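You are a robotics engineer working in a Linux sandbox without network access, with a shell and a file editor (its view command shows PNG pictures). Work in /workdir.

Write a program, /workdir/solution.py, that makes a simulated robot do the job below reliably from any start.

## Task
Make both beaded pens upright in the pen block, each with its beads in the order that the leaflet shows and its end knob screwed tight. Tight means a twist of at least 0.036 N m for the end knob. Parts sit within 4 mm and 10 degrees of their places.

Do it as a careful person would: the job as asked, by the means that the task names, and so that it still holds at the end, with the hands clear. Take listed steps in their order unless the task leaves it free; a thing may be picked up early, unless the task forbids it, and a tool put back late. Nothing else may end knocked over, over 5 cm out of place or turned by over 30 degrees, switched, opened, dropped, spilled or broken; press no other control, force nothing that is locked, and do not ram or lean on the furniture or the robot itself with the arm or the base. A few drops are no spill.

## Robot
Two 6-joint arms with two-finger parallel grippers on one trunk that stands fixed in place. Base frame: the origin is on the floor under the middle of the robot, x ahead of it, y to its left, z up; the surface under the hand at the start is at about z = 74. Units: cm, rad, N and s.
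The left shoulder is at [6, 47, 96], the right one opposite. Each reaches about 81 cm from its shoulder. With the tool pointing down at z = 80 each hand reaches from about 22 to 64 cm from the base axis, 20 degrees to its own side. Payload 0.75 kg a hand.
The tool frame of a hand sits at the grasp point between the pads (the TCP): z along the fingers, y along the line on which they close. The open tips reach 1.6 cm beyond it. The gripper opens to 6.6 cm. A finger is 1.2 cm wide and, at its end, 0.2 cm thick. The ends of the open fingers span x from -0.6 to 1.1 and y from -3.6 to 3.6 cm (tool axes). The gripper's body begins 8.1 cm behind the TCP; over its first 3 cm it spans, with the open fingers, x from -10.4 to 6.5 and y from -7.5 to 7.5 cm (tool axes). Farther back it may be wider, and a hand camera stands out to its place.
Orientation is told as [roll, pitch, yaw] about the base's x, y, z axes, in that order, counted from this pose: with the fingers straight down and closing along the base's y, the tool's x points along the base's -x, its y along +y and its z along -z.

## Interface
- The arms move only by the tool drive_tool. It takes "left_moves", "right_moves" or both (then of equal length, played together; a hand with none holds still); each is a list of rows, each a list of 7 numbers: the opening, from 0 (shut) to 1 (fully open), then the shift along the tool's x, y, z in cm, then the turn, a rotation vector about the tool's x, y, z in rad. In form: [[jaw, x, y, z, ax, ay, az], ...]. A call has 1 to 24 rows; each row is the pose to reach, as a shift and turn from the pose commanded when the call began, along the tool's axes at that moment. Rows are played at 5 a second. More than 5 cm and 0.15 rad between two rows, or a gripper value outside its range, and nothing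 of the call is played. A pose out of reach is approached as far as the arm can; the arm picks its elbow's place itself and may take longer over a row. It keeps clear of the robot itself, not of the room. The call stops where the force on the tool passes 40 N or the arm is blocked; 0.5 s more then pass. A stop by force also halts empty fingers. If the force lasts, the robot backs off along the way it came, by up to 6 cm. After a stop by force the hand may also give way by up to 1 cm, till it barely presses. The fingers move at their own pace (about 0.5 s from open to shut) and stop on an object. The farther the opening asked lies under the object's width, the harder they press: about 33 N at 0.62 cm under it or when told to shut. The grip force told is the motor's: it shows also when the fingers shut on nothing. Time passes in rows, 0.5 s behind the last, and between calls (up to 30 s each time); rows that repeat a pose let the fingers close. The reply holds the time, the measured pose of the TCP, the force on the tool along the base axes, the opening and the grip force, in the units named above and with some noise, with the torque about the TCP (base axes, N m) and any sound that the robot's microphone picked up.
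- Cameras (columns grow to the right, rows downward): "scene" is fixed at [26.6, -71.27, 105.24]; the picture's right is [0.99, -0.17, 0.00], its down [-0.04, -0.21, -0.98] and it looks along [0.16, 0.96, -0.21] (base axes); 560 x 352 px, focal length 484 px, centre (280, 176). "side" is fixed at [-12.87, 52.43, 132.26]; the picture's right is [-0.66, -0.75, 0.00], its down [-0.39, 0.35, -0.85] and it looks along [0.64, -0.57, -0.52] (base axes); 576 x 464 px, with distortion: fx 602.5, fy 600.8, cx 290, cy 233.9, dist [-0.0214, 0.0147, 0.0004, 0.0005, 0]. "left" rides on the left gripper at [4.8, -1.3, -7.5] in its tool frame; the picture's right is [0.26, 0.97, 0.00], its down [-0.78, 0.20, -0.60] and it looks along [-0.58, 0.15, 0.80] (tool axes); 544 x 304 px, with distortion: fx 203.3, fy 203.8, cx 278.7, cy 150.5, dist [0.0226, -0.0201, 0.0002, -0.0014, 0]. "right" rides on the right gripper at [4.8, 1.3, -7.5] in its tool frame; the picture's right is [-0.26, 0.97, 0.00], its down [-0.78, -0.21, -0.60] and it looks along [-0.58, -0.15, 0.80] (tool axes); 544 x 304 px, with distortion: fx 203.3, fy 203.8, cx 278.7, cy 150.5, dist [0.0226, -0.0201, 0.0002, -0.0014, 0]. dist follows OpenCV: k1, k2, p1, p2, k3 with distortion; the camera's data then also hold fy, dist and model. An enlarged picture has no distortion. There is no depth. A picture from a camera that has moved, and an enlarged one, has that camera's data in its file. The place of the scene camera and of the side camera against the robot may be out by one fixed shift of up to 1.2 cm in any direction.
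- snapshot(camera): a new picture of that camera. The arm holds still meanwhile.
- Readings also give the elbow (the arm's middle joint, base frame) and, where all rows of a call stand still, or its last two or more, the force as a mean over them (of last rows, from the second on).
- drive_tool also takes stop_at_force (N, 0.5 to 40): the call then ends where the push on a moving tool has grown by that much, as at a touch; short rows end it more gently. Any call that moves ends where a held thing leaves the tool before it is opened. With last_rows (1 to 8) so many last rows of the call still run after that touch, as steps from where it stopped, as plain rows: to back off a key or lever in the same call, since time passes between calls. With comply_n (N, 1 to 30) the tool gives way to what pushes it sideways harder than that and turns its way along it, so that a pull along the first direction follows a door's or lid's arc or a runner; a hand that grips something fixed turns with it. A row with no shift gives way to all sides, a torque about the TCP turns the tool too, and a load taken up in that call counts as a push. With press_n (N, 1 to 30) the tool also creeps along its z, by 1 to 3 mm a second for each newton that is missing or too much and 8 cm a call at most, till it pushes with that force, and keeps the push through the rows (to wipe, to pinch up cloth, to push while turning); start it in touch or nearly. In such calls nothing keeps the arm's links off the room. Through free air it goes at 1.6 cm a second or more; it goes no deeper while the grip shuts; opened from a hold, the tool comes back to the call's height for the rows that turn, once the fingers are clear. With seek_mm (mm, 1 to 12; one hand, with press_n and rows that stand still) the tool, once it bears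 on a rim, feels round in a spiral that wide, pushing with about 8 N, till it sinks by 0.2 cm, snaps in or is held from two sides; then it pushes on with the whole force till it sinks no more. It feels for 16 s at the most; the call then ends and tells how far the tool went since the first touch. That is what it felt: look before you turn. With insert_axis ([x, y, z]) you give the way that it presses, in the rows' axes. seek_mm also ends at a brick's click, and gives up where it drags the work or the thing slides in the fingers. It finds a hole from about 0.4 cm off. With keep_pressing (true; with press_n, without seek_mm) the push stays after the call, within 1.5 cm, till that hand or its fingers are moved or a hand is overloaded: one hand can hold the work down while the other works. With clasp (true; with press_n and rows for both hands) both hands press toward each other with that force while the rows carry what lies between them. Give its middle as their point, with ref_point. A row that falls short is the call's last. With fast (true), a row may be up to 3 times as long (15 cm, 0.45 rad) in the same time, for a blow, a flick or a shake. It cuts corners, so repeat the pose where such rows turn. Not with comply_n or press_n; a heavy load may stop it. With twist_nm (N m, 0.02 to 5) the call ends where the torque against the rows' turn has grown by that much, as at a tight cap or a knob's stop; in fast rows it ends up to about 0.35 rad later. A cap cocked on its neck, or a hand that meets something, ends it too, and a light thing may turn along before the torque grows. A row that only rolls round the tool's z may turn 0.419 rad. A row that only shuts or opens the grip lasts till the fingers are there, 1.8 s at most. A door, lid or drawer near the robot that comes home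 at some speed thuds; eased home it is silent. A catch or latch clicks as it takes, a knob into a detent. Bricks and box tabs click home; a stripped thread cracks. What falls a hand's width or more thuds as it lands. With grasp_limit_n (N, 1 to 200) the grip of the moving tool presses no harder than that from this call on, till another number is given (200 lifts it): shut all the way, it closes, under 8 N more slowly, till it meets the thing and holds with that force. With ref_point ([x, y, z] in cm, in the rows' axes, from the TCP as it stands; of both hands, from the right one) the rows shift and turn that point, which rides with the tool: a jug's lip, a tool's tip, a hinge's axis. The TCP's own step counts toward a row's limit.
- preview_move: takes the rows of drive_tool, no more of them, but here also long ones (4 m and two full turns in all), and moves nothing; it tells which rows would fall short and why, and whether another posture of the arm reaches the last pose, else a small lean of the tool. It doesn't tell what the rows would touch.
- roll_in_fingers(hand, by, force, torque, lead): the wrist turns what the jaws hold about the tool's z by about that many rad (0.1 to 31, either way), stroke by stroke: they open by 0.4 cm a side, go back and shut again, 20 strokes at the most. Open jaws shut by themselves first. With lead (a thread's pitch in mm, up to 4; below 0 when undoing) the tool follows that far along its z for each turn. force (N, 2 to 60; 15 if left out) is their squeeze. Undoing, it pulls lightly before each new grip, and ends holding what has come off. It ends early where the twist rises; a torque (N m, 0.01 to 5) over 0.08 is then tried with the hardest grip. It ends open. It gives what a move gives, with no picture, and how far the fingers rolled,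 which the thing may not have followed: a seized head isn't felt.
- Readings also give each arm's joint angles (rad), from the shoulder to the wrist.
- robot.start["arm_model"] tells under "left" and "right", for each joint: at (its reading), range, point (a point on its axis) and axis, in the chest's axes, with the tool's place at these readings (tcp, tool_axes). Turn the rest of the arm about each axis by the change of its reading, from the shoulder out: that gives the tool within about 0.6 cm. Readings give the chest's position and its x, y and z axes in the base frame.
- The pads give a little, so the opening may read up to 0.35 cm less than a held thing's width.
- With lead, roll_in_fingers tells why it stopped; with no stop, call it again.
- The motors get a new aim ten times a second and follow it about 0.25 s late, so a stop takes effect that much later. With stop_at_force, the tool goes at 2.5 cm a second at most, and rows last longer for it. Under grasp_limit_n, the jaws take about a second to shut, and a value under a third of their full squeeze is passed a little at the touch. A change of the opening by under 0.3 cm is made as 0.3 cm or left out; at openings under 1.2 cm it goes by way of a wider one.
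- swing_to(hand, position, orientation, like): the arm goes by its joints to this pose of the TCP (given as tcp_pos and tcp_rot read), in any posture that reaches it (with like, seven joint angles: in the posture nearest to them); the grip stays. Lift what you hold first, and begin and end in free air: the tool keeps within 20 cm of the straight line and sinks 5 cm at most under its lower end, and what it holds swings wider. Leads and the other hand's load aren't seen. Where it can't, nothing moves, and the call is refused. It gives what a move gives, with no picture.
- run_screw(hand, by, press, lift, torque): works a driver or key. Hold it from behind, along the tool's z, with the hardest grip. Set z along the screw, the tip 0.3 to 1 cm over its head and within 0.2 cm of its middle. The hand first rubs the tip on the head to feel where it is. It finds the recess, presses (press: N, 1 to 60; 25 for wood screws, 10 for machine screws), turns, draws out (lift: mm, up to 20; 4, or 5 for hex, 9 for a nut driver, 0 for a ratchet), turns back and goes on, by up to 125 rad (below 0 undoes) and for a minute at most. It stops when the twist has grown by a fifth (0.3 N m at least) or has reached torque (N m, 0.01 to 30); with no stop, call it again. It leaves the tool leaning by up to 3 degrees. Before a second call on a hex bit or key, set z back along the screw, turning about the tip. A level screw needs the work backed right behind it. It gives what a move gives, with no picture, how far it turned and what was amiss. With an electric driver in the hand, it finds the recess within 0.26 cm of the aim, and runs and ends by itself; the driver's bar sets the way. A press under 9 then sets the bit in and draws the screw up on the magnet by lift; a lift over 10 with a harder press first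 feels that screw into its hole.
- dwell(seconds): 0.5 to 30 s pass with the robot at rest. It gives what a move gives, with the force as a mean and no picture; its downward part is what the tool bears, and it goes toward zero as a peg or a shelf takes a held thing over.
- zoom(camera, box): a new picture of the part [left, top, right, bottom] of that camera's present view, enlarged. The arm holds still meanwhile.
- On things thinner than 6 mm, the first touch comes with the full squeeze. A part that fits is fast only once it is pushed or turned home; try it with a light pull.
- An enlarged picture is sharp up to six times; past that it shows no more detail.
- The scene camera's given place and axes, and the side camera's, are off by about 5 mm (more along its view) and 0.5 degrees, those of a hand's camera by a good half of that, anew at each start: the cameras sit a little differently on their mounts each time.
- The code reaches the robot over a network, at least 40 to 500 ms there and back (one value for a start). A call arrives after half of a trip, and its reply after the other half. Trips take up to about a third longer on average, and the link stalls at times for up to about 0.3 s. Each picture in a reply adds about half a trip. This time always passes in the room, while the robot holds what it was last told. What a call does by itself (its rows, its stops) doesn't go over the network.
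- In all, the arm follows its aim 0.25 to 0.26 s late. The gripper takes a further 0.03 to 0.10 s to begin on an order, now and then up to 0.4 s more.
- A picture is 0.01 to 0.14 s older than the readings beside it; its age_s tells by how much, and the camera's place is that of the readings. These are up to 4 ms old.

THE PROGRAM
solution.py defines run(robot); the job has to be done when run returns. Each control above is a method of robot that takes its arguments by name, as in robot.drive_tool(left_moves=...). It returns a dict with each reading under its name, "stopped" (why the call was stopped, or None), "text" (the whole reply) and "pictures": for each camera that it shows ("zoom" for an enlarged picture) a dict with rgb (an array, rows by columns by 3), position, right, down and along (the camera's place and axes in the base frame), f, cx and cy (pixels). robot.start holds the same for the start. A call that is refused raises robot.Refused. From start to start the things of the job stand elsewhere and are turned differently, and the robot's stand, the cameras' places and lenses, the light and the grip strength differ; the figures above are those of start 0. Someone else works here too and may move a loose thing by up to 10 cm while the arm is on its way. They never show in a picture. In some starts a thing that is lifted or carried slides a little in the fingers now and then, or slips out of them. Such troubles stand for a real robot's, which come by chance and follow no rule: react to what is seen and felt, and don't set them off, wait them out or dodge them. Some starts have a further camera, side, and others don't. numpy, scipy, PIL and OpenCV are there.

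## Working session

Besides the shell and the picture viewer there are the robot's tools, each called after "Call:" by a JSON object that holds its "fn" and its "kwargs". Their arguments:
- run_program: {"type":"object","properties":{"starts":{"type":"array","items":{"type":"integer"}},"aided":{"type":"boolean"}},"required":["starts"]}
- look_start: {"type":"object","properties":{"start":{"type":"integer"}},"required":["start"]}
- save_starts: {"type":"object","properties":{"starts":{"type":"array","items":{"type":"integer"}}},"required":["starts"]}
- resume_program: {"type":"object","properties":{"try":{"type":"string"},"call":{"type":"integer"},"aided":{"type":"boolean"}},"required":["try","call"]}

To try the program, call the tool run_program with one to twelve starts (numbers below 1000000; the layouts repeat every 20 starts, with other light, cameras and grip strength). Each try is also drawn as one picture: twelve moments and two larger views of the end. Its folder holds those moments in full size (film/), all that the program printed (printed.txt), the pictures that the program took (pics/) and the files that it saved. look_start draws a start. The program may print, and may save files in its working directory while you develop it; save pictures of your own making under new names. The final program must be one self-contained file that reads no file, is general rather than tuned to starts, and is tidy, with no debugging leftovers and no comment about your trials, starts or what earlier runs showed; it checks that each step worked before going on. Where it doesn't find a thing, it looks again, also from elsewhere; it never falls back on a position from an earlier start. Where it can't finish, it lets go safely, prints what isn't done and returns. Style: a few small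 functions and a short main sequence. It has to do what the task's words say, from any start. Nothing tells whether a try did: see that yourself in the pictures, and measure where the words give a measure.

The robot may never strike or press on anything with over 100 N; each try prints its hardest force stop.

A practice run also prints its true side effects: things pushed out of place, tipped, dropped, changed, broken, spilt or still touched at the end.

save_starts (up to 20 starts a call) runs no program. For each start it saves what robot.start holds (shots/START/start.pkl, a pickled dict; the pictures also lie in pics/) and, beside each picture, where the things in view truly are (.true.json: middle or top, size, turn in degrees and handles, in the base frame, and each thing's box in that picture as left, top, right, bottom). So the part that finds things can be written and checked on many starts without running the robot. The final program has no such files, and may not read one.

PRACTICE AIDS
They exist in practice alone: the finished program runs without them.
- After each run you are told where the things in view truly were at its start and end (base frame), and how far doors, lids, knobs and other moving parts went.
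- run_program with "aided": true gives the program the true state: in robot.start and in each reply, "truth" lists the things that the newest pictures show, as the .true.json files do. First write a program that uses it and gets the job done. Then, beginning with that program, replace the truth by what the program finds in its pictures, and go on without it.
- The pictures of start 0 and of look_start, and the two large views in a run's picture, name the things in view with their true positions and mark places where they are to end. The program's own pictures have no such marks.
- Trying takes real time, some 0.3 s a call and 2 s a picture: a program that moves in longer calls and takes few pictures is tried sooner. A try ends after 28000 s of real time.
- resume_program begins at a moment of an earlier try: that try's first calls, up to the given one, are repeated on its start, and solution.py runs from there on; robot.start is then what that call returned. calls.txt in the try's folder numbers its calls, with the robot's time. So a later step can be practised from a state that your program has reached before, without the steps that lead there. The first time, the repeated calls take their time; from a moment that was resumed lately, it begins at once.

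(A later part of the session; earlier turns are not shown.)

View /workdir/v/scenes0.png

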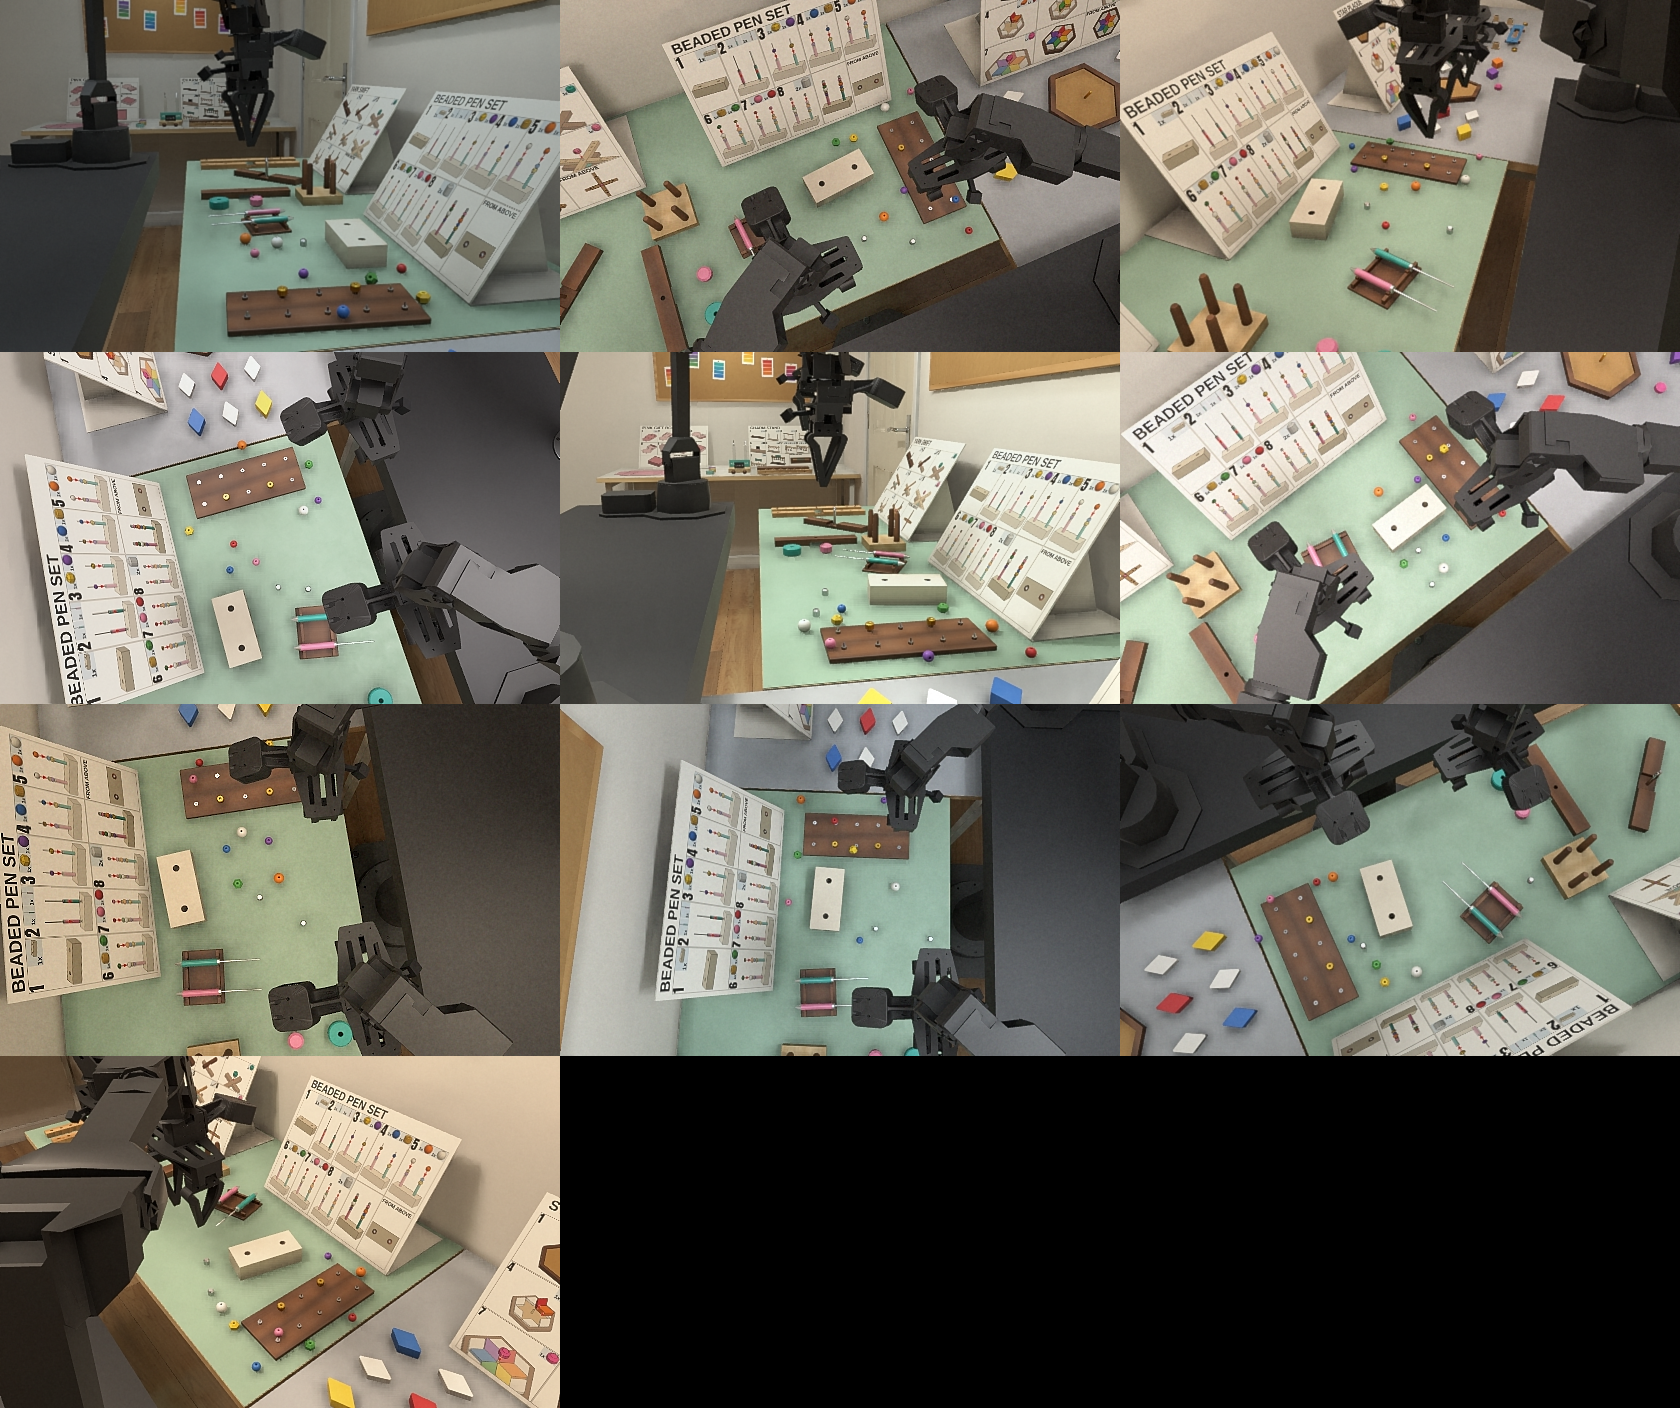

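View /workdir/v/scenes1.png

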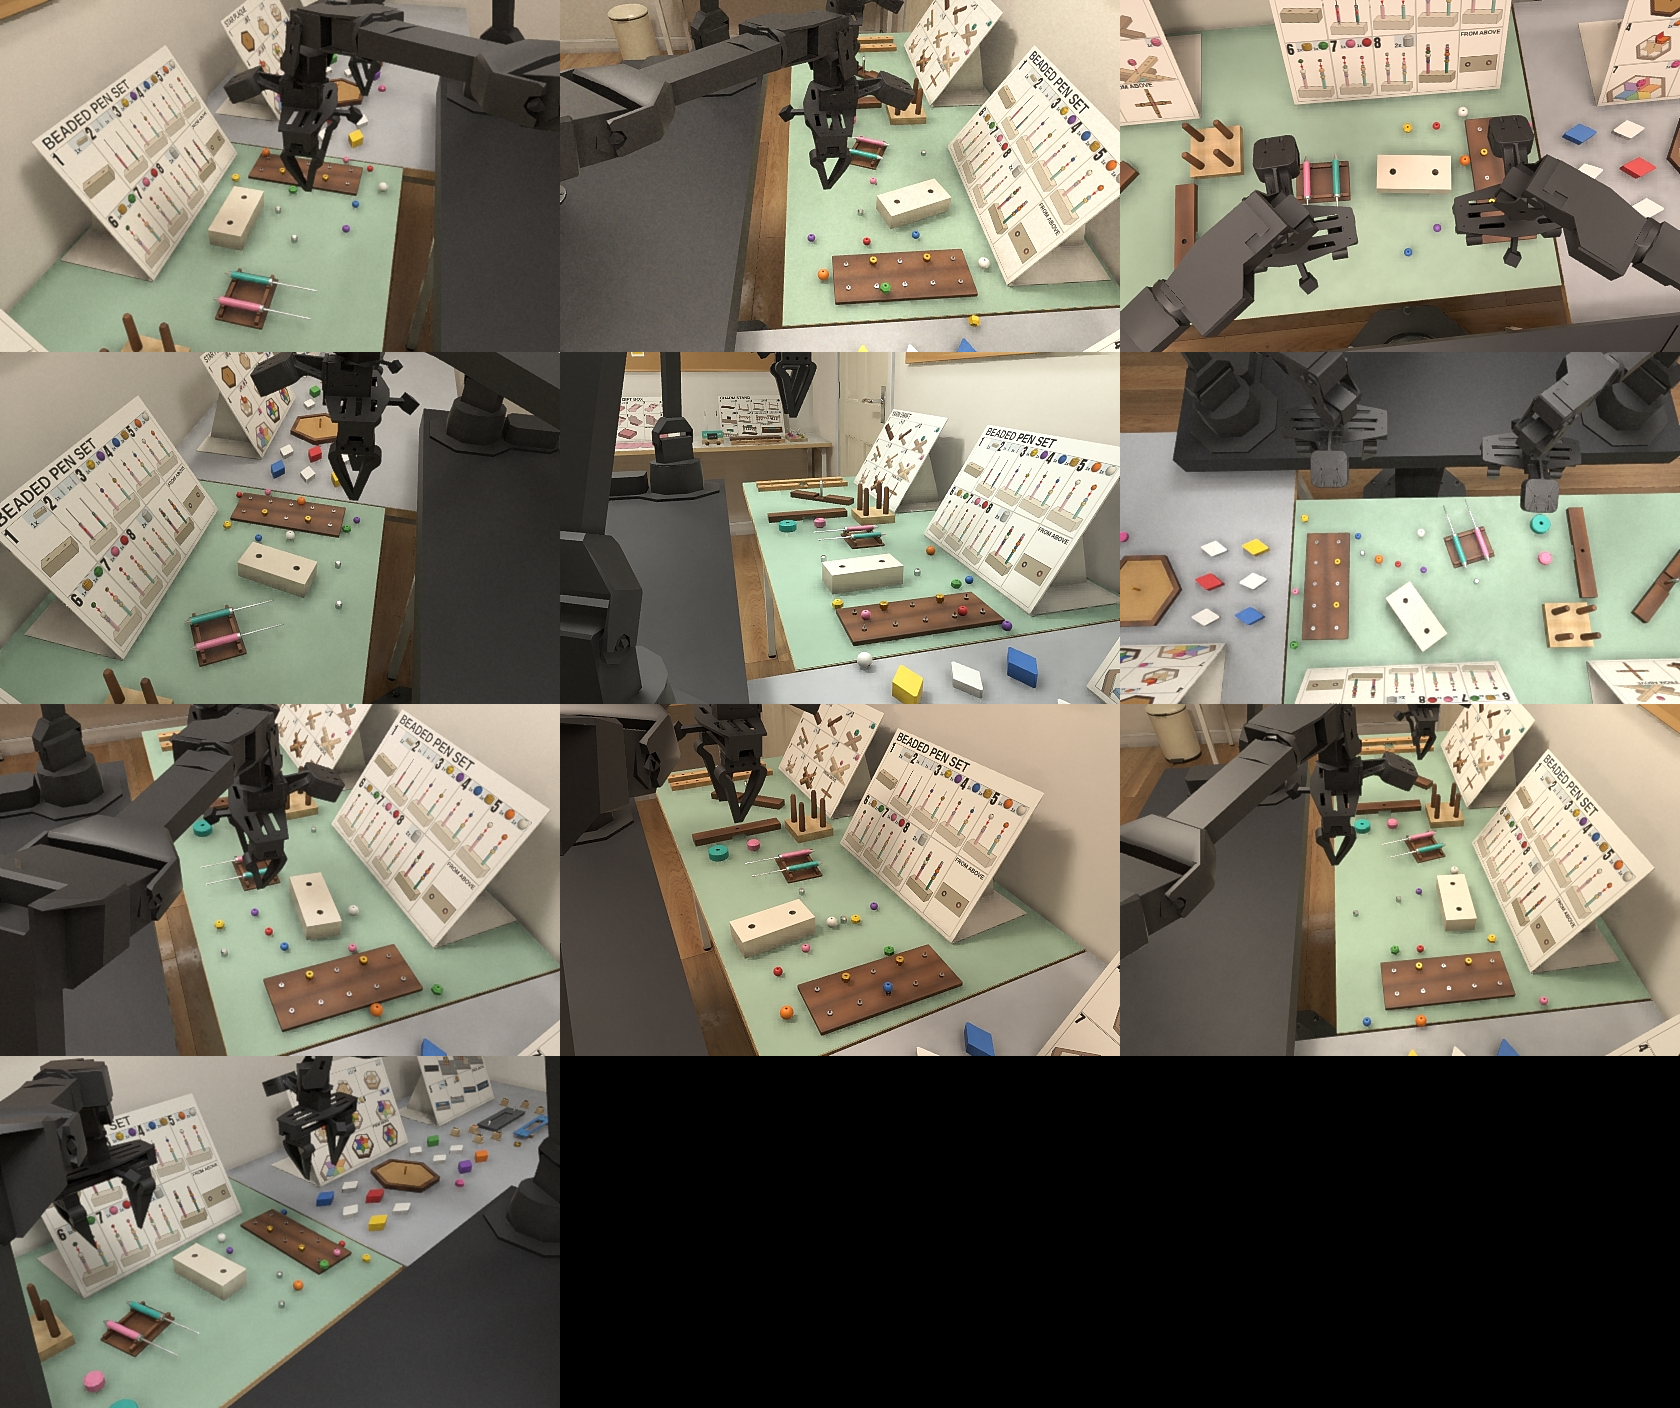

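```bash
cd /workdir; python3 - <<'E'
import pickle,json,numpy as np
for i in range(20):
    s=pickle.load(open(f'shots/{i}/start.pkl','rb'))
    print('==',i,'side' in s['pictures'],s['left_tcp_pos'],s['right_tcp_pos'],s['chest position'], s['pictures']['scene']['position'], s['pictures']['scene']['f'],s['pictures']['left']['f'], s['pictures']['side']['position'] if 'side' in s['pictures'] else '')
    seen={}
    for c in s['pictures']:
        t=json.load(open(f'shots/{i}/pics/000_{c}.true.json'))
        for th in t['things']:
            seen[(th['name'],tuple(th['centre']))]=th
    print('  '+'; '.join(f"{th['name'].replace(' bead','')} {th['centre'][0]:.0f},{th['centre'][1]:.0f}"+(f",z{th['centre'][2]}" if th['centre'][2]>75.05 and 'bead' in th['name'] else '')+(f" T{th['tilt']}" if th['tilt'] and 'blank' not in th['name'] else '')+(f" y{th['yaw']:.0f}" if 'pen' in th['name'] or 'board' in th['name'] else '') for k,th in sorted(seen.items())))
E
```

```text
== 0 True [38.01, 31.0, 99.22] [34.95, -3.98, 96.21] [0.01, 0.0, 96.0] [ 26.6  -71.27 105.24] 483.6 203.3 [-12.87  52.43 132.26]
  end knob 46,9; end knob 54,16; faceted 52,-8 T133; faceted 57,-15; large 36,12; large 41,9; pen blank 37,24 y-84; pen blank 38,18 y-84; pen block 54,5 y89; round 37,5; round 43,-4; round 45,-18,z75.6; round 58,-5; spacer 38,-12,z75.8; spacer 48,-12,z75.8; spindle knob 41,36
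== 1 True [25.98, 12.83, 107.66] [32.78, -13.08, 105.33] [-0.01, -0.0, 96.0] [ 17.82  10.94 172.24] 467.9 203.3 [ 17.54 -61.01 147.54]
  bead board 46,-20 y-90; end knob 31,-11; end knob 35,-2; faceted 58,-9; faceted 58,-5; large 38,-8; large 62,-18 T98; pen blank 42,21 y-84; pen blank 43,16 y-84; pen block 50,-2 y-84; round 28,-23; round 36,-23,z76.0 T5; round 42,-14 T55; round 64,-26; spacer 41,-17,z75.8; spacer 51,-17,z75.8
== 2 True [32.39, 14.05, 104.34] [33.2, -11.86, 101.07] [-0.0, 0.0, 95.98] [ 18.73  65.34 131.77] 462.1 203.3 [ 68.36 -47.13 152.25]
  end knob 31,0; end knob 48,-1; faceted 48,-8; faceted 53,-27; large 32,-16; large 41,-10; pen blank 35,14 y-104; pen blank 36,19 y-104; pen block 56,4 y102; pen rest 38,16 y-104; round 31,-27; round 43,3; round 56,-13; round 61,-22; spacer 41,-17,z75.8; spacer 51,-17,z75.8
== 3 True [30.4, 17.94, 107.63] [28.15, -6.07, 104.74] [0.0, 0.01, 95.99] [ 48.18  18.54 167.49] 434.3 203.3 [ 28.1   65.76 133.69]
  end knob 40,12; end knob 46,10; faceted 31,-15; faceted 61,-8; large 36,-5; large 44,-24 T127; pen blank 37,18 y-101; pen blank 38,24 y-101; pen block 56,15 y-89; pen rest 40,20 y-101; round 32,-6; round 48,3; round 52,-2; round 54,3; spacer 41,-12,z75.8; spacer 51,-12,z75.8
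== 4 True [35.47, 22.09, 106.18] [34.19, -8.39, 99.3] [-0.01, -0.0, 96.0] [ 24.07 -79.68 107.86] 483.6 203.3 [ 71.47  40.23 162.54]
  bead board 46,-14 y-90; end knob 34,-2; end knob 37,7; faceted 37,-6; faceted 56,-4; large 31,-8; large 61,-13 T66; pen blank 48,22 y-120; pen blank 51,27 y-120; pen block 51,3 y171; round 34,-16,z75.6; round 38,-1; round 48,-20 T83; round 62,-21; spacer 41,-11,z75.8; spacer 51,-11,z75.8
== 5 True [33.43, 11.13, 102.22] [31.15, -16.63, 107.5] [-0.01, 0.02, 95.99] [ 23.55   6.75 172.6 ] 483.6 203.3 [ 27.02 -75.27 136.62]
  end knob 29,-6; end knob 37,-8; faceted 36,-4; faceted 51,-26,z75.6; large 31,-10; large 52,-9; pen blank 42,4 y-99; pen blank 43,10 y-99; pen block 43,-11 y-89; pen rest 46,7 y-99; round 32,-27; round 35,-15; round 49,-18; round 61,-26; spacer 41,-22,z75.8; spacer 51,-22,z75.8
== 6 True [32.02, 14.96, 104.68] [32.73, -13.18, 100.98] [-0.02, 0.01, 96.02] [ 42.41   8.3  169.85] 483.6 203.3 [ 18.23 -64.97 143.41]
  bead board 44,-25 y-89; end knob 36,5; end knob 44,-1; faceted 37,-32; faceted 48,-5; large 40,-5; large 46,-15; pen blank 53,10 y-95; pen blank 54,15 y-95; pen block 58,-5 y-85; round 40,-12; round 49,-12; round 52,-31 T55; round 54,-27,z76.1; spacer 39,-22,z75.8; spacer 49,-22,z75.8
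== 7 True [36.07, 21.09, 105.23] [39.35, -13.57, 96.33] [-0.0, 0.01, 96.0] [ 48.28  15.02 173.03] 424.5 203.3 [ 14.99  79.72 105.56]
  bead board 47,-13 y-90; end knob 29,11; end knob 42,9; faceted 47,-9,z75.8 T47; faceted 60,-8; large 37,-1; large 60,-21; pen blank 51,26 y-86; pen blank 51,20 y-86; pen block 53,3 y87; round 40,-22; round 45,12; round 52,-16,z76.0; round 62,4; spacer 42,-10,z75.8; spacer 52,-10,z75.8
== 8 True [34.62, 6.56, 101.56] [31.11, -16.79, 109.24] [0.01, 0.0, 96.01] [ 60.3  -19.83 167.44] 470.2 203.3 [ -3.31 -70.67 133.39]
  end knob 46,-21; end knob 50,16; faceted 51,-20; faceted 54,-20; large 31,-20; large 55,-14; pen blank 48,7 y-72; pen blank 50,2 y-72; pen block 40,-13 y-9; round 30,-33,z75.6; round 30,-24; round 36,-38 T180; round 44,-22; spacer 37,-28,z75.8; spacer 47,-28,z75.8; yarn peg 49,22
== 9 True [32.46, 13.86, 99.96] [32.76, -13.09, 102.61] [-0.01, -0.0, 96.0] [ 11.19 -60.29 139.44] 442.5 203.3 [ 31.35  16.14 168.98]
  end knob 38,-5; end knob 42,3; faceted 37,-15; faceted 45,-27; large 38,-10; large 65,-20; pen blank 55,18 y-72; pen blank 57,13 y-72; pen block 52,-4 y-14; round 35,-24; round 42,-22,z75.6; round 55,-27; round 63,-12; spacer 46,-17,z75.8; spacer 56,-17,z75.8; spacer ring 37,32
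== 10 True [38.03, 17.15, 99.18] [34.13, -8.68, 101.82] [-0.01, -0.01, 96.01] [ 27.27  67.44 135.11] 448.7 203.3 [ 18.76 -62.85 135.12]
  end knob 43,7; end knob 48,-0; faceted 47,-8; faceted 61,-8; large 28,-13 T130; large 57,-19,z75.9; pen blank 44,25 y-89; pen blank 44,20 y-89; pen block 55,5 y90; pen rest 47,22 y-89; round 32,-20; round 33,-6; round 34,2; round 38,-22; spacer 41,-12,z75.8; spacer 51,-12,z75.8
== 11 True [37.08, 19.21, 100.63] [32.54, -13.48, 99.97] [-0.0, 0.01, 96.01] [ 31.27 -65.54 141.32] 442.4 203.3 [ 24.64   5.81 175.21]
  end knob 40,2; end knob 58,21; faceted 42,-18,z75.6; faceted 56,-25 T90; large 32,-14; large 61,-14; pen blank 40,21 y-115; pen blank 42,26 y-115; pen block 51,2 y-161; pen rest 44,22 y-115; round 30,-5; round 40,-7; round 44,11; round 50,-6; spacer 41,-12,z75.8; spacer 51,-12,z75.8
== 12 True [32.61, 13.6, 102.06] [32.93, -12.62, 99.75] [0.0, 0.01, 96.02] [ 24.02   2.13 167.04] 483.6 203.3 [ 70.52  42.45 147.83]
  bead board 46,-20 y-90; end knob 29,18; end knob 40,-11; faceted 40,-26; faceted 58,-3; large 50,-14; large 60,-15; pen blank 45,12 y-92; pen blank 45,17 y-92; pen block 48,-3 y83; round 33,-1; round 37,-7 T69; round 56,-27; round 58,-9; spacer 41,-17,z75.8; spacer 51,-17,z75.8
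== 13 True [30.44, 18.04, 108.81] [32.91, -12.69, 103.03] [0.01, 0.01, 96.0] [ 27.97  63.8  137.7 ] 443.8 203.3 [ 58.9  -87.85 158.03]
  bead board 46,-15 y-90; end knob 31,9; end knob 32,-1; faceted 32,-13; faceted 58,-7; large 44,-7; large 44,-19,z75.9; pen blank 46,22 y-57; pen blank 49,17 y-57; pen block 44,4 y170; round 30,-16; round 50,-5; round 53,-22; round 59,-19 T71; spacer 41,-12,z75.8; spacer 51,-12,z75.8
== 14 True [31.0, 17.08, 107.55] [28.1, -6.4, 107.3] [-0.01, -0.01, 96.0] [ 17.21 -75.01 111.25] 460.1 203.3 [ 37.81  61.47 143.79]
  end knob 36,13; end knob 53,1; faceted 34,-8; faceted 57,-6; large 34,-25 T66; large 60,10; pen blank 45,21 y-90; pen blank 45,26 y-90; pen block 41,1 y3; pen rest 48,24 y-90; round 37,-14,z75.6 T180; round 52,-17,z75.6; round 58,-22; round 61,-5; spacer 41,-12,z75.8; spacer 51,-12,z75.8
== 15 True [32.84, 13.0, 103.52] [30.64, -17.58, 109.11] [-0.01, -0.01, 95.99] [ 62.4   -8.24 169.57] 407.6 203.3 [ 18.88 -61.25 152.84]
  end knob 39,-17; end knob 46,10; faceted 30,-31; faceted 59,-32; large 34,-3; large 40,-13; pen blank 34,11 y-74; pen blank 35,5 y-74; pen block 54,-5 y34; pen rest 38,9 y-74; round 34,-18; round 42,-8; round 43,-2; round 48,-32; spacer 41,-22,z75.8; spacer 51,-22,z75.8
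== 16 True [32.22, 14.38, 100.3] [33.98, -9.22, 99.15] [-0.0, 0.01, 95.99] [ 20.43 -58.32 142.54] 483.6 203.3 [ 33.85  66.79 142.54]
  end knob 28,-2; end knob 57,28; faceted 29,5; faceted 60,-21; large 49,-22; large 55,0; pen blank 37,15 y-89; pen blank 37,21 y-89; pen block 48,3 y-96; pen rest 40,18 y-89; round 36,6; round 38,0; round 39,-4; round 51,-8; spacer 41,-12,z75.8; spacer 51,-12,z75.8
== 17 True [35.21, 22.47, 107.26] [27.71, -8.1, 107.3] [-0.02, -0.01, 96.01] [ 16.23 -62.37 132.05] 476.1 203.3 [ 68.44  49.82 148.01]
  end knob 44,14; end knob 48,2; faceted 50,1; faceted 51,-10; large 30,-15; large 46,2; pen blank 44,21 y-94; pen blank 44,27 y-94; pen block 35,4 y5; pen rest 47,24 y-94; round 32,-6; round 38,-3; round 46,-18,z76.1; round 56,3; spacer 41,-13,z75.8; spacer 51,-13,z75.8
== 18 True [46.94, 32.33, 100.04] [27.48, -8.8, 105.66] [0.0, -0.0, 96.01] [ 30.99 -60.54 145.98] 419.6 203.3 [  7.95  15.3  169.87]
  end knob 29,4; end knob 39,8; faceted 37,-7; faceted 58,-6; large 40,-23; large 54,15; pen blank 45,28 y-77; pen blank 46,23 y-77; pen block 52,4 y88; round 30,-22; round 42,-7; round 44,10; round 63,-22; spacer 41,-12,z75.8; spacer 51,-12,z75.8; yarn peg 54,37
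== 19 True [40.74, 22.85, 99.81] [33.46, -10.9, 100.04] [0.02, 0.01, 96.0] [-13.88  46.61 135.66] 483.6 203.3 [ 11.75 -65.18 135.61]
  end knob 33,-2; end knob 40,-8; faceted 31,-24; faceted 35,-16,z75.6; large 35,-8; large 58,-7; pen blank 43,22 y-74; pen blank 45,17 y-74; pen block 49,2 y6; round 36,-20,z75.6; round 38,-25; round 53,-6; round 56,-25; spacer 42,-16,z75.8; spacer 52,-17,z75.8; yarn peg 54,32
```

```bash
cd /workdir; cat > solution.py <<'E'
import numpy as np
from PIL import Image
def run(robot):
    p=robot.start['pictures']['scene']
    for i,b in enumerate([[100,0,340,170],[110,30,220,110],[210,0,330,90],[140,90,240,170],[220,60,335,140]]):
        r=robot.zoom(camera='scene',box=b)
        z=r['pictures']['zoom']
        print({k:(v if k!='rgb' else v.shape) for k,v in z.items()})
        print(r['text'])
        Image.fromarray(z['rgb']).save(f'z{i}.png')
E
```

```text
(no output)
```

Call:
{"fn": "run_program", "kwargs": {"starts": [1], "aided": true}}

```text
start 1: the program ran to its end; ended at 3 s after 5 calls; force stops 0; side effects: none; picture: runs/002_start1/film.png
truly, at the start (base frame, cm): pen block middle [49.6, -1.6, 75.9], turned -84.0 degrees; round bead middle [41.9, -14.0, 74.8], turned 128.0 degrees; spacer bead middle [40.9, -17.4, 75.8], turned -90.0 degrees; large bead middle [62.0, -18.5, 75.0], turned -34.0 degrees; faceted bead middle [58.2, -4.6, 74.7], turned 36.0 degrees; round bead middle [28.5, -23.0, 74.7], turned -114.0 degrees; pen blank middle [42.1, 21.0, 76.2], turned -84.0 degrees; faceted bead middle [57.6, -8.7, 74.7], turned -86.0 degrees; round bead middle [35.5, -23.1, 76.0], turned 95.0 degrees; large bead middle [38.1, -7.5, 75.0], turned -3.0 degrees; spacer bead middle [50.9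, -17.4, 75.8], turned -90.0 degrees; round bead middle [63.7, -25.9, 74.7], turned -79.0 degrees; pen blank middle [42.7, 15.5, 76.2], turned -84.0 degrees; end knob middle [30.8, -10.9, 74.7], turned -61.0 degrees; end knob middle [35.3, -1.7, 74.7], turned 40.0 degrees; bead board middle [45.9, -20.0, 74.9], turned -90.0 degrees
truly, at the end (base frame, cm): pen block middle [49.6, -1.6, 75.9], turned -84.0 degrees; round bead middle [41.9, -14.0, 74.8], turned 128.0 degrees; spacer bead middle [40.9, -17.4, 75.8], turned -90.0 degrees; large bead middle [62.0, -18.5, 75.0], turned -34.0 degrees; faceted bead middle [58.2, -4.6, 74.7], turned 36.0 degrees; round bead middle [28.5, -23.0, 74.7], turned -114.0 degrees; pen blank middle [42.1, 21.0, 76.2], turned -84.0 degrees; faceted bead middle [57.6, -8.7, 74.7], turned -86.0 degrees; round bead middle [35.5, -23.1, 76.0], turned 95.0 degrees; large bead middle [38.1, -7.5, 75.0], turned -3.0 degrees; spacer bead middle [50.9, -17.4, 75.8], turned -90.0 degrees; round bead middle [63.7, -25.9, 74.7], turned -79.0 degrees; pen blank middle [42.7, 15.5, 76.2], turned -84.0 degrees; end knob middle [30.8, -10.9, 74.7], turned -61.0 degrees; end knob middle [35.3, -1.7, 74.7], turned 40.0 degrees; bead board middle [45.9, -20.0, 74.9], turned -90.0 degrees
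{'position': array([ 17.82,  10.94, 172.24]), 'right': array([-0.388 , -0.9217,  0.    ]), 'down': array([-0.8687,  0.3657, -0.334 ]), 'along': array([ 0.3078, -0.1296, -0.9426]), 'f': 968.8, 'cx': 404.2, 'cy': 364.4, 'age_s': 0.108, 'rgb': (352, 560, 3)}
2.07 times; it has an f, cx and cy of its own
{'position': array([ 17.82,  10.94, 172.24]), 'right': array([-0.388 , -0.9217,  0.    ]), 'down': array([-0.8687,  0.3657, -0.334 ]), 'along': array([ 0.3078, -0.1296, -0.9426]), 'f': 2058.6, 'cx': 786.0, 'cy': 642.4, 'age_s': 0.08, 'rgb': (352, 560, 3)}
4.40 times; it has an f, cx and cy of its own
{'position': array([ 17.82,  10.94, 172.24]), 'right': array([-0.388 , -0.9217,  0.    ]), 'down': array([-0.8687,  0.3657, -0.334 ]), 'along': array([ 0.3078, -0.1296, -0.9426]), 'f': 1829.9, 'cx': 319.1, 'cy': 688.4, 'age_s': 0.094, 'rgb': (352, 560, 3)}
3.91 times; it has an f, cx and cy of its own
{'position': array([ 17.82,  10.94, 172.24]), 'right': array([-0.388 , -0.9217,  0.    ]), 'down': array([-0.8687,  0.3657, -0.334 ]), 'along': array([ 0.3078, -0.1296, -0.9426]), 'f': 2058.6, 'cx': 676.0, 'cy': 378.4, 'age_s': 0.108, 'rgb': (352, 560, 3)}
4.40 times; it has an f, cx and cy of its own
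{'position': array([ 17.82,  10.94, 172.24]), 'right': array([-0.388 , -0.9217,  0.    ]), 'down': array([-0.8687,  0.3657, -0.334 ]), 'along': array([ 0.3078, -0.1296, -0.9426]), 'f': 2058.6, 'cx': 291.0, 'cy': 510.4, 'age_s': 0.089, 'rgb': (352, 560, 3)}
4.40 times; it has an f, cx and cy of its own
```

```bash
cd /workdir; ls -R runs/002_start1 | head -40; python3 - <<'E'
from PIL import Image
import glob
d='runs/002_start1/'
fs=sorted(glob.glob(d+'**/z?.png',recursive=True))
print(fs)
W=Image.new('RGB',(560*2*3//2,352*2*3//2))
for j,f in enumerate(fs[1:]):
    W.paste(Image.open(f).resize((840,528),Image.LANCZOS),((j%2)*840,(j//2)*528))
W.save('v/leaf.png')
E
```

```text
runs/002_start1:
calls.txt
film
film.png
pics
printed.txt
solution.py
z0.png
z1.png
z2.png
z3.png
z4.png

runs/002_start1/film:
00_0s.png
01_0s.png
02_0s.png
03_0s.png
04_0s.png
05_0s.png
06_3s.png
07_3s.png
08_3s.png
09_3s.png
10_3s.png
11_3s.png

runs/002_start1/pics:
000_left.json
000_left.png
000_right.json
000_right.png
000_scene.json
000_scene.png
000_side.json
000_side.png
001_zoom.json
001_zoom.png
002_zoom.json
002_zoom.png
['runs/002_start1/z0.png', 'runs/002_start1/z1.png', 'runs/002_start1/z2.png', 'runs/002_start1/z3.png', 'runs/002_start1/z4.png']
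```

View /workdir/v/leaf.png

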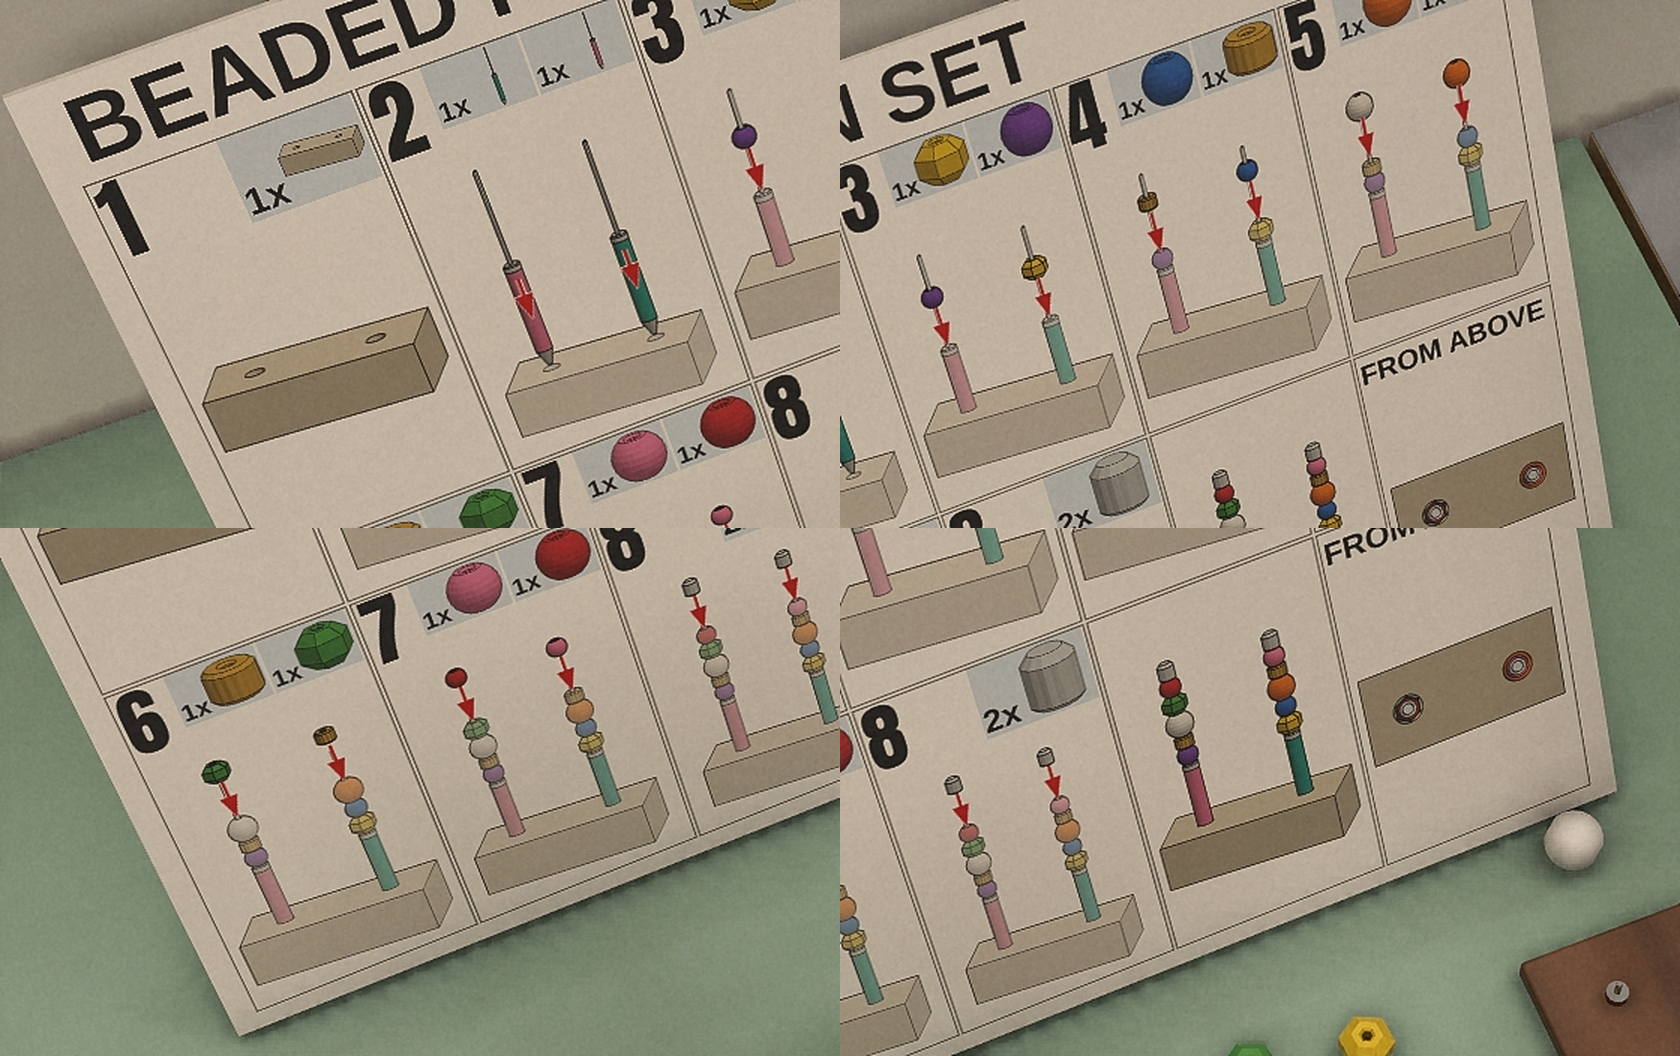

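View /workdir/runs/002_start1/film.png

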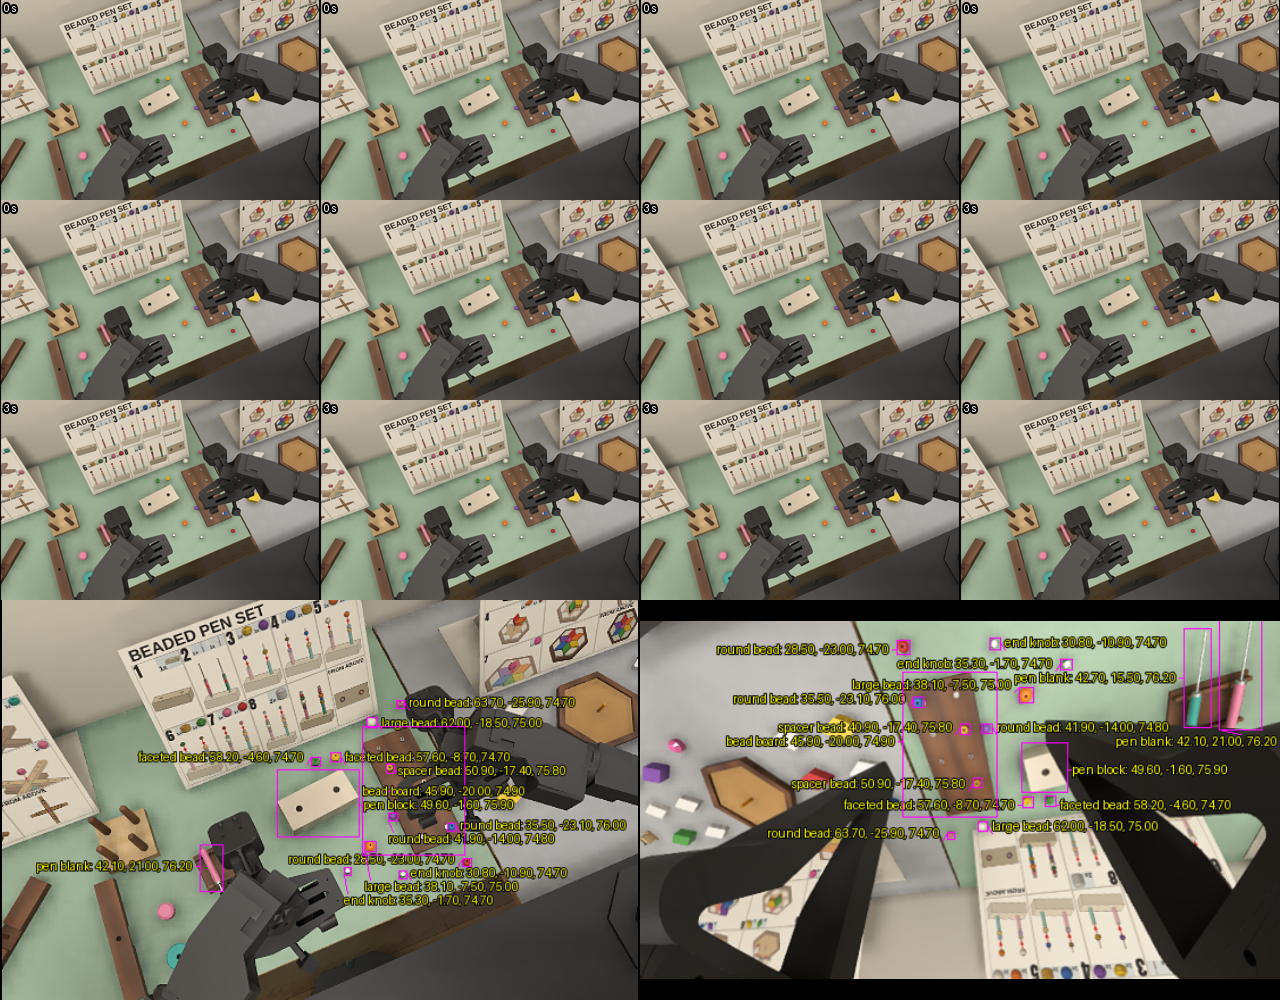

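Call:
{"fn": "look_start", "kwargs": {"start": 3}}

```text
time: 0.0
left_tcp_pos: [30.4, 17.94, 107.63]
left_tcp_rot: [0.01, 0.012, -0.003]
left_ft_force: [0.2, 0.0, -0.1]
left_moment: [0.02, 0.0, -0.01]
left_width: 6.6
left_grip_force: 0.0
left_joint angles: [0.871, 0.08, 0.0, 1.417, 0.003, 1.66, 0.867]
left_elbow: [11.41, 40.61, 125.4]
right_tcp_pos: [28.15, -6.07, 104.74]
right_tcp_rot: [-0.014, 0.008, 0.003]
right_ft_force: [0.2, 0.9, 0.0]
right_moment: [0.01, 0.0, 0.01]
right_width: 6.6
right_grip_force: 0.0
right_joint angles: [1.073, 0.394, 0.0, 1.065, 0.002, 1.698, 1.07]
right_elbow: [14.09, -32.01, 121.4]
chest position: [0.0, 0.01, 95.99]
chest axes: [[1.0, 0.0, 0.0], [0.0, 1.0, 0.0], [0.0, 0.0, 1.0]]
pictures: runs/003_start3/pics/000_scene.png, runs/003_start3/pics/000_right.png, runs/003_start3/pics/000_left.png, runs/003_start3/pics/000_side.png
```

```bash
cd /workdir; cat > solution.py <<'E'
import numpy as np, time, pickle
from PIL import Image
def run(robot):
    print([a for a in dir(robot) if not a.startswith('_')])
    t=time.time()
    r=robot.drive_tool(right_moves=[[1,0,0,2,0,0,0],[1,0,0,4,0,0,0]])
    print(time.time()-t, r.keys(), list(r['pictures'])); print(r['text']); print(r.get('truth')[:2] if r.get('truth') else None)
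    t=time.time()
    r=robot.dwell(seconds=1)
    print(time.time()-t, list(r['pictures'])); print(r['text'])
    t=time.time()
    r=robot.snapshot(camera='right')
    print(time.time()-t, r.keys(), list(r['pictures'])); print(r['text'])
    t=time.time()
    r=robot.preview_move(right_moves=[[1,-30,0,2,0,0,0],[1,-50,0,4,0,0,0]])
    print(time.time()-t, r.keys()); print(r['text'])
    t=time.time()
    r=robot.swing_to(hand='right',position=[35,-12,90],orientation=[0,0,0])
    print(time.time()-t, r.keys()); print(r['text'])
    t=time.time()
    r=robot.zoom(camera='right',box=[200,20,340,100])
    print(time.time()-t, r.keys()); print(r['text'])
    z=r['pictures']['zoom']
    print({k:(v if k!='rgb' else v.shape) for k,v in z.items()})
    t=time.time()
    r=robot.drive_tool(right_moves=[[0,0,0,0,0,0,0]])
    print(time.time()-t, r.keys(), list(r['pictures'])); print(r['text'])
    r=robot.zoom(camera='right',box=[200,100,340,200])
    r=robot.snapshot(camera='right')
E
```

```text
(no output)
```

Call:
{"fn": "run_program", "kwargs": {"starts": [3], "aided": true}}

```text
start 3: the program ran to its end; ended at 9 s after 9 calls; force stops 0; side effects: none; picture: runs/004_start3/film.png
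truly, at the start (base frame, cm): pen block middle [55.8, 15.2, 75.9], turned -89.0 degrees; round bead middle [31.7, -6.4, 74.7], turned -152.0 degrees; spacer bead middle [40.9, -12.4, 75.8], turned -90.0 degrees; large bead middle [35.5, -5.0, 75.0], turned 174.0 degrees; faceted bead middle [31.2, -15.0, 74.7], turned 178.0 degrees; round bead middle [52.1, -2.1, 74.7], turned 12.0 degrees; pen blank middle [37.9, 23.8, 76.2], turned -101.0 degrees; faceted bead middle [60.6, -7.6, 74.7], turned 85.0 degrees; round bead middle [54.3, 3.1, 74.7], turned 118.0 degrees; large bead middle [44.4, -23.7, 75.0], turned -170.0 degrees; spacer bead middle [50.9, -12.4, 75.8], turned -90.0 degrees; round bead middle [48.5, 3.0, 74.7], turned 118.0 degrees; pen blank middle [36.8, 18.3, 76.2], turned -101.0 degrees; end knob middle [45.5, 9.5, 74.7], turned -99.0 degrees; end knob middle [39.5, 11.6, 74.7], turned -43.0 degrees; pen rest middle [40.4, 20.4, 75.0], turned -101.0 degrees
truly, at the end (base frame, cm): pen block middle [55.8, 15.2, 75.9], turned -89.0 degrees; round bead middle [31.7, -6.4, 74.7], turned -152.0 degrees; spacer bead middle [40.9, -12.4, 75.8], turned -90.0 degrees; large bead middle [35.5, -5.0, 75.0], turned 174.0 degrees; faceted bead middle [31.2, -15.0, 74.7], turned 178.0 degrees; round bead middle [52.1, -2.1, 74.7], turned 12.0 degrees; pen blank middle [37.9, 23.8, 76.2], turned -101.0 degrees; faceted bead middle [60.6, -7.6, 74.7], turned 85.0 degrees; round bead middle [54.3, 3.1, 74.7], turned 118.0 degrees; large bead middle [44.4, -23.7, 75.0], turned -170.0 degrees; spacer bead middle [50.9, -12.4, 75.8], turned -90.0 degrees; round bead middle [48.5, 3.0, 74.7], turned 118.0 degrees; pen blank middle [36.8, 18.3, 76.2], turned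 -101.0 degrees; end knob middle [45.5, 9.5, 74.7], turned -99.0 degrees; end knob middle [39.5, 11.6, 74.7], turned -43.0 degrees; bead board middle [45.9, -15.0, 74.9], turned -90.0 degrees
nt', 'right_width', 'right_grip_force', 'right_joint angles', 'right_elbow', 'chest position', 'chest axes', 'truth', 'pictures'])
time: 5.4
left_tcp_pos: [30.39, 17.94, 107.6]
left_tcp_rot: [0.01, 0.012, -0.003]
left_ft_force: [1.4, -2.0, 2.2]
left_moment: [0.07, 0.15, -0.02]
left_width: 6.6
left_grip_force: 0.0
left_joint angles: [0.871, 0.08, 0.0, 1.419, 0.002, 1.658, 0.867]
left_elbow: [11.41, 40.61, 125.4]
right_tcp_pos: [34.94, -12.05, 89.83]
right_tcp_rot: [-0.005, 0.005, -0.003]
right_ft_force: [1.1, 1.8, 3.9]
right_moment: [-0.17, 0.16, -0.03]
right_width: 6.6
right_grip_force: 0.0
right_joint angles: [0.88, 0.421, 0.0, 1.532, 0.0, 1.197, 0.881]
right_elbow: [17.28, -33.4, 121.0]
chest position: [0.0, 0.01, 95.99]
chest axes: [[1.0, 0.0, 0.0], [0.0, 1.0, 0.0], [0.0, 0.0, 1.0]]
1.2677116394042969 dict_keys(['stopped', 'text', '3.87 times; it has an f, cx and cy of its own', 'truth', 'pictures'])
3.87 times; it has an f, cx and cy of its own
{'position': array([ 30.11, -10.78,  97.15]), 'right': array([ 0.2577,  0.9662, -0.0056]), 'down': array([ 0.7776, -0.2041,  0.5947]), 'along': array([ 0.5734, -0.1576, -0.8039]), 'f': 787.4, 'cx': 304.9, 'cy': 501.5, 'age_s': 0.035, 'rgb': (307, 544, 3)}
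1.314012050628662 dict_keys(['stopped', 'text', 'time', 'left_tcp_pos', 'left_tcp_rot', 'left_ft_force', 'left_mean force', 'left_moment', 'left_width', 'left_grip_force', 'left_joint angles', 'left_elbow', 'right_tcp_pos', 'right_tcp_rot', 'right_ft_force', 'right_mean force', 'right_moment', 'right_width', 'right_grip_force', 'right_joint angles', 'right_elbow', "right joints allow a turn about the tool's z of", 'chest position', 'chest axes', 'truth', 'pictures']) []
time: 7.5
left_tcp_pos: [30.39, 17.94, 107.59]
left_tcp_rot: [0.01, 0.012, -0.003]
left_ft_force: [1.4, -1.2, 0.2]
left_mean force: [1.39, -1.54, 1.77]
left_moment: [0.08, 0.14, 0.01]
left_width: 6.6
left_grip_force: 0.1
left_joint angles: [0.871, 0.08, 0.0, 1.419, 0.002, 1.658, 0.867]
left_elbow: [11.41, 40.61, 125.4]
right_tcp_pos: [34.88, -12.08, 89.7]
right_tcp_rot: [-0.005, 0.007, -0.001]
right_ft_force: [0.2, 0.4, 1.6]
right_mean force: [0.22, 0.71, 3.61]
right_moment: [-0.09, -0.01, 0.02]
right_width: 0.0
right_grip_force: 25.8
right_joint angles: [0.88, 0.421, 0.0, 1.536, 0.003, 1.194, 0.878]
right_elbow: [17.28, -33.4, 121.0]
right joints allow a turn about the tool's z of: [2.094, -3.84]
chest position: [0.0, 0.01, 95.99]
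chest axes: [[1.0, 0.0, 0.0], [0.0, 1.0, 0.0], [0.0, 0.0, 1.0]]
```

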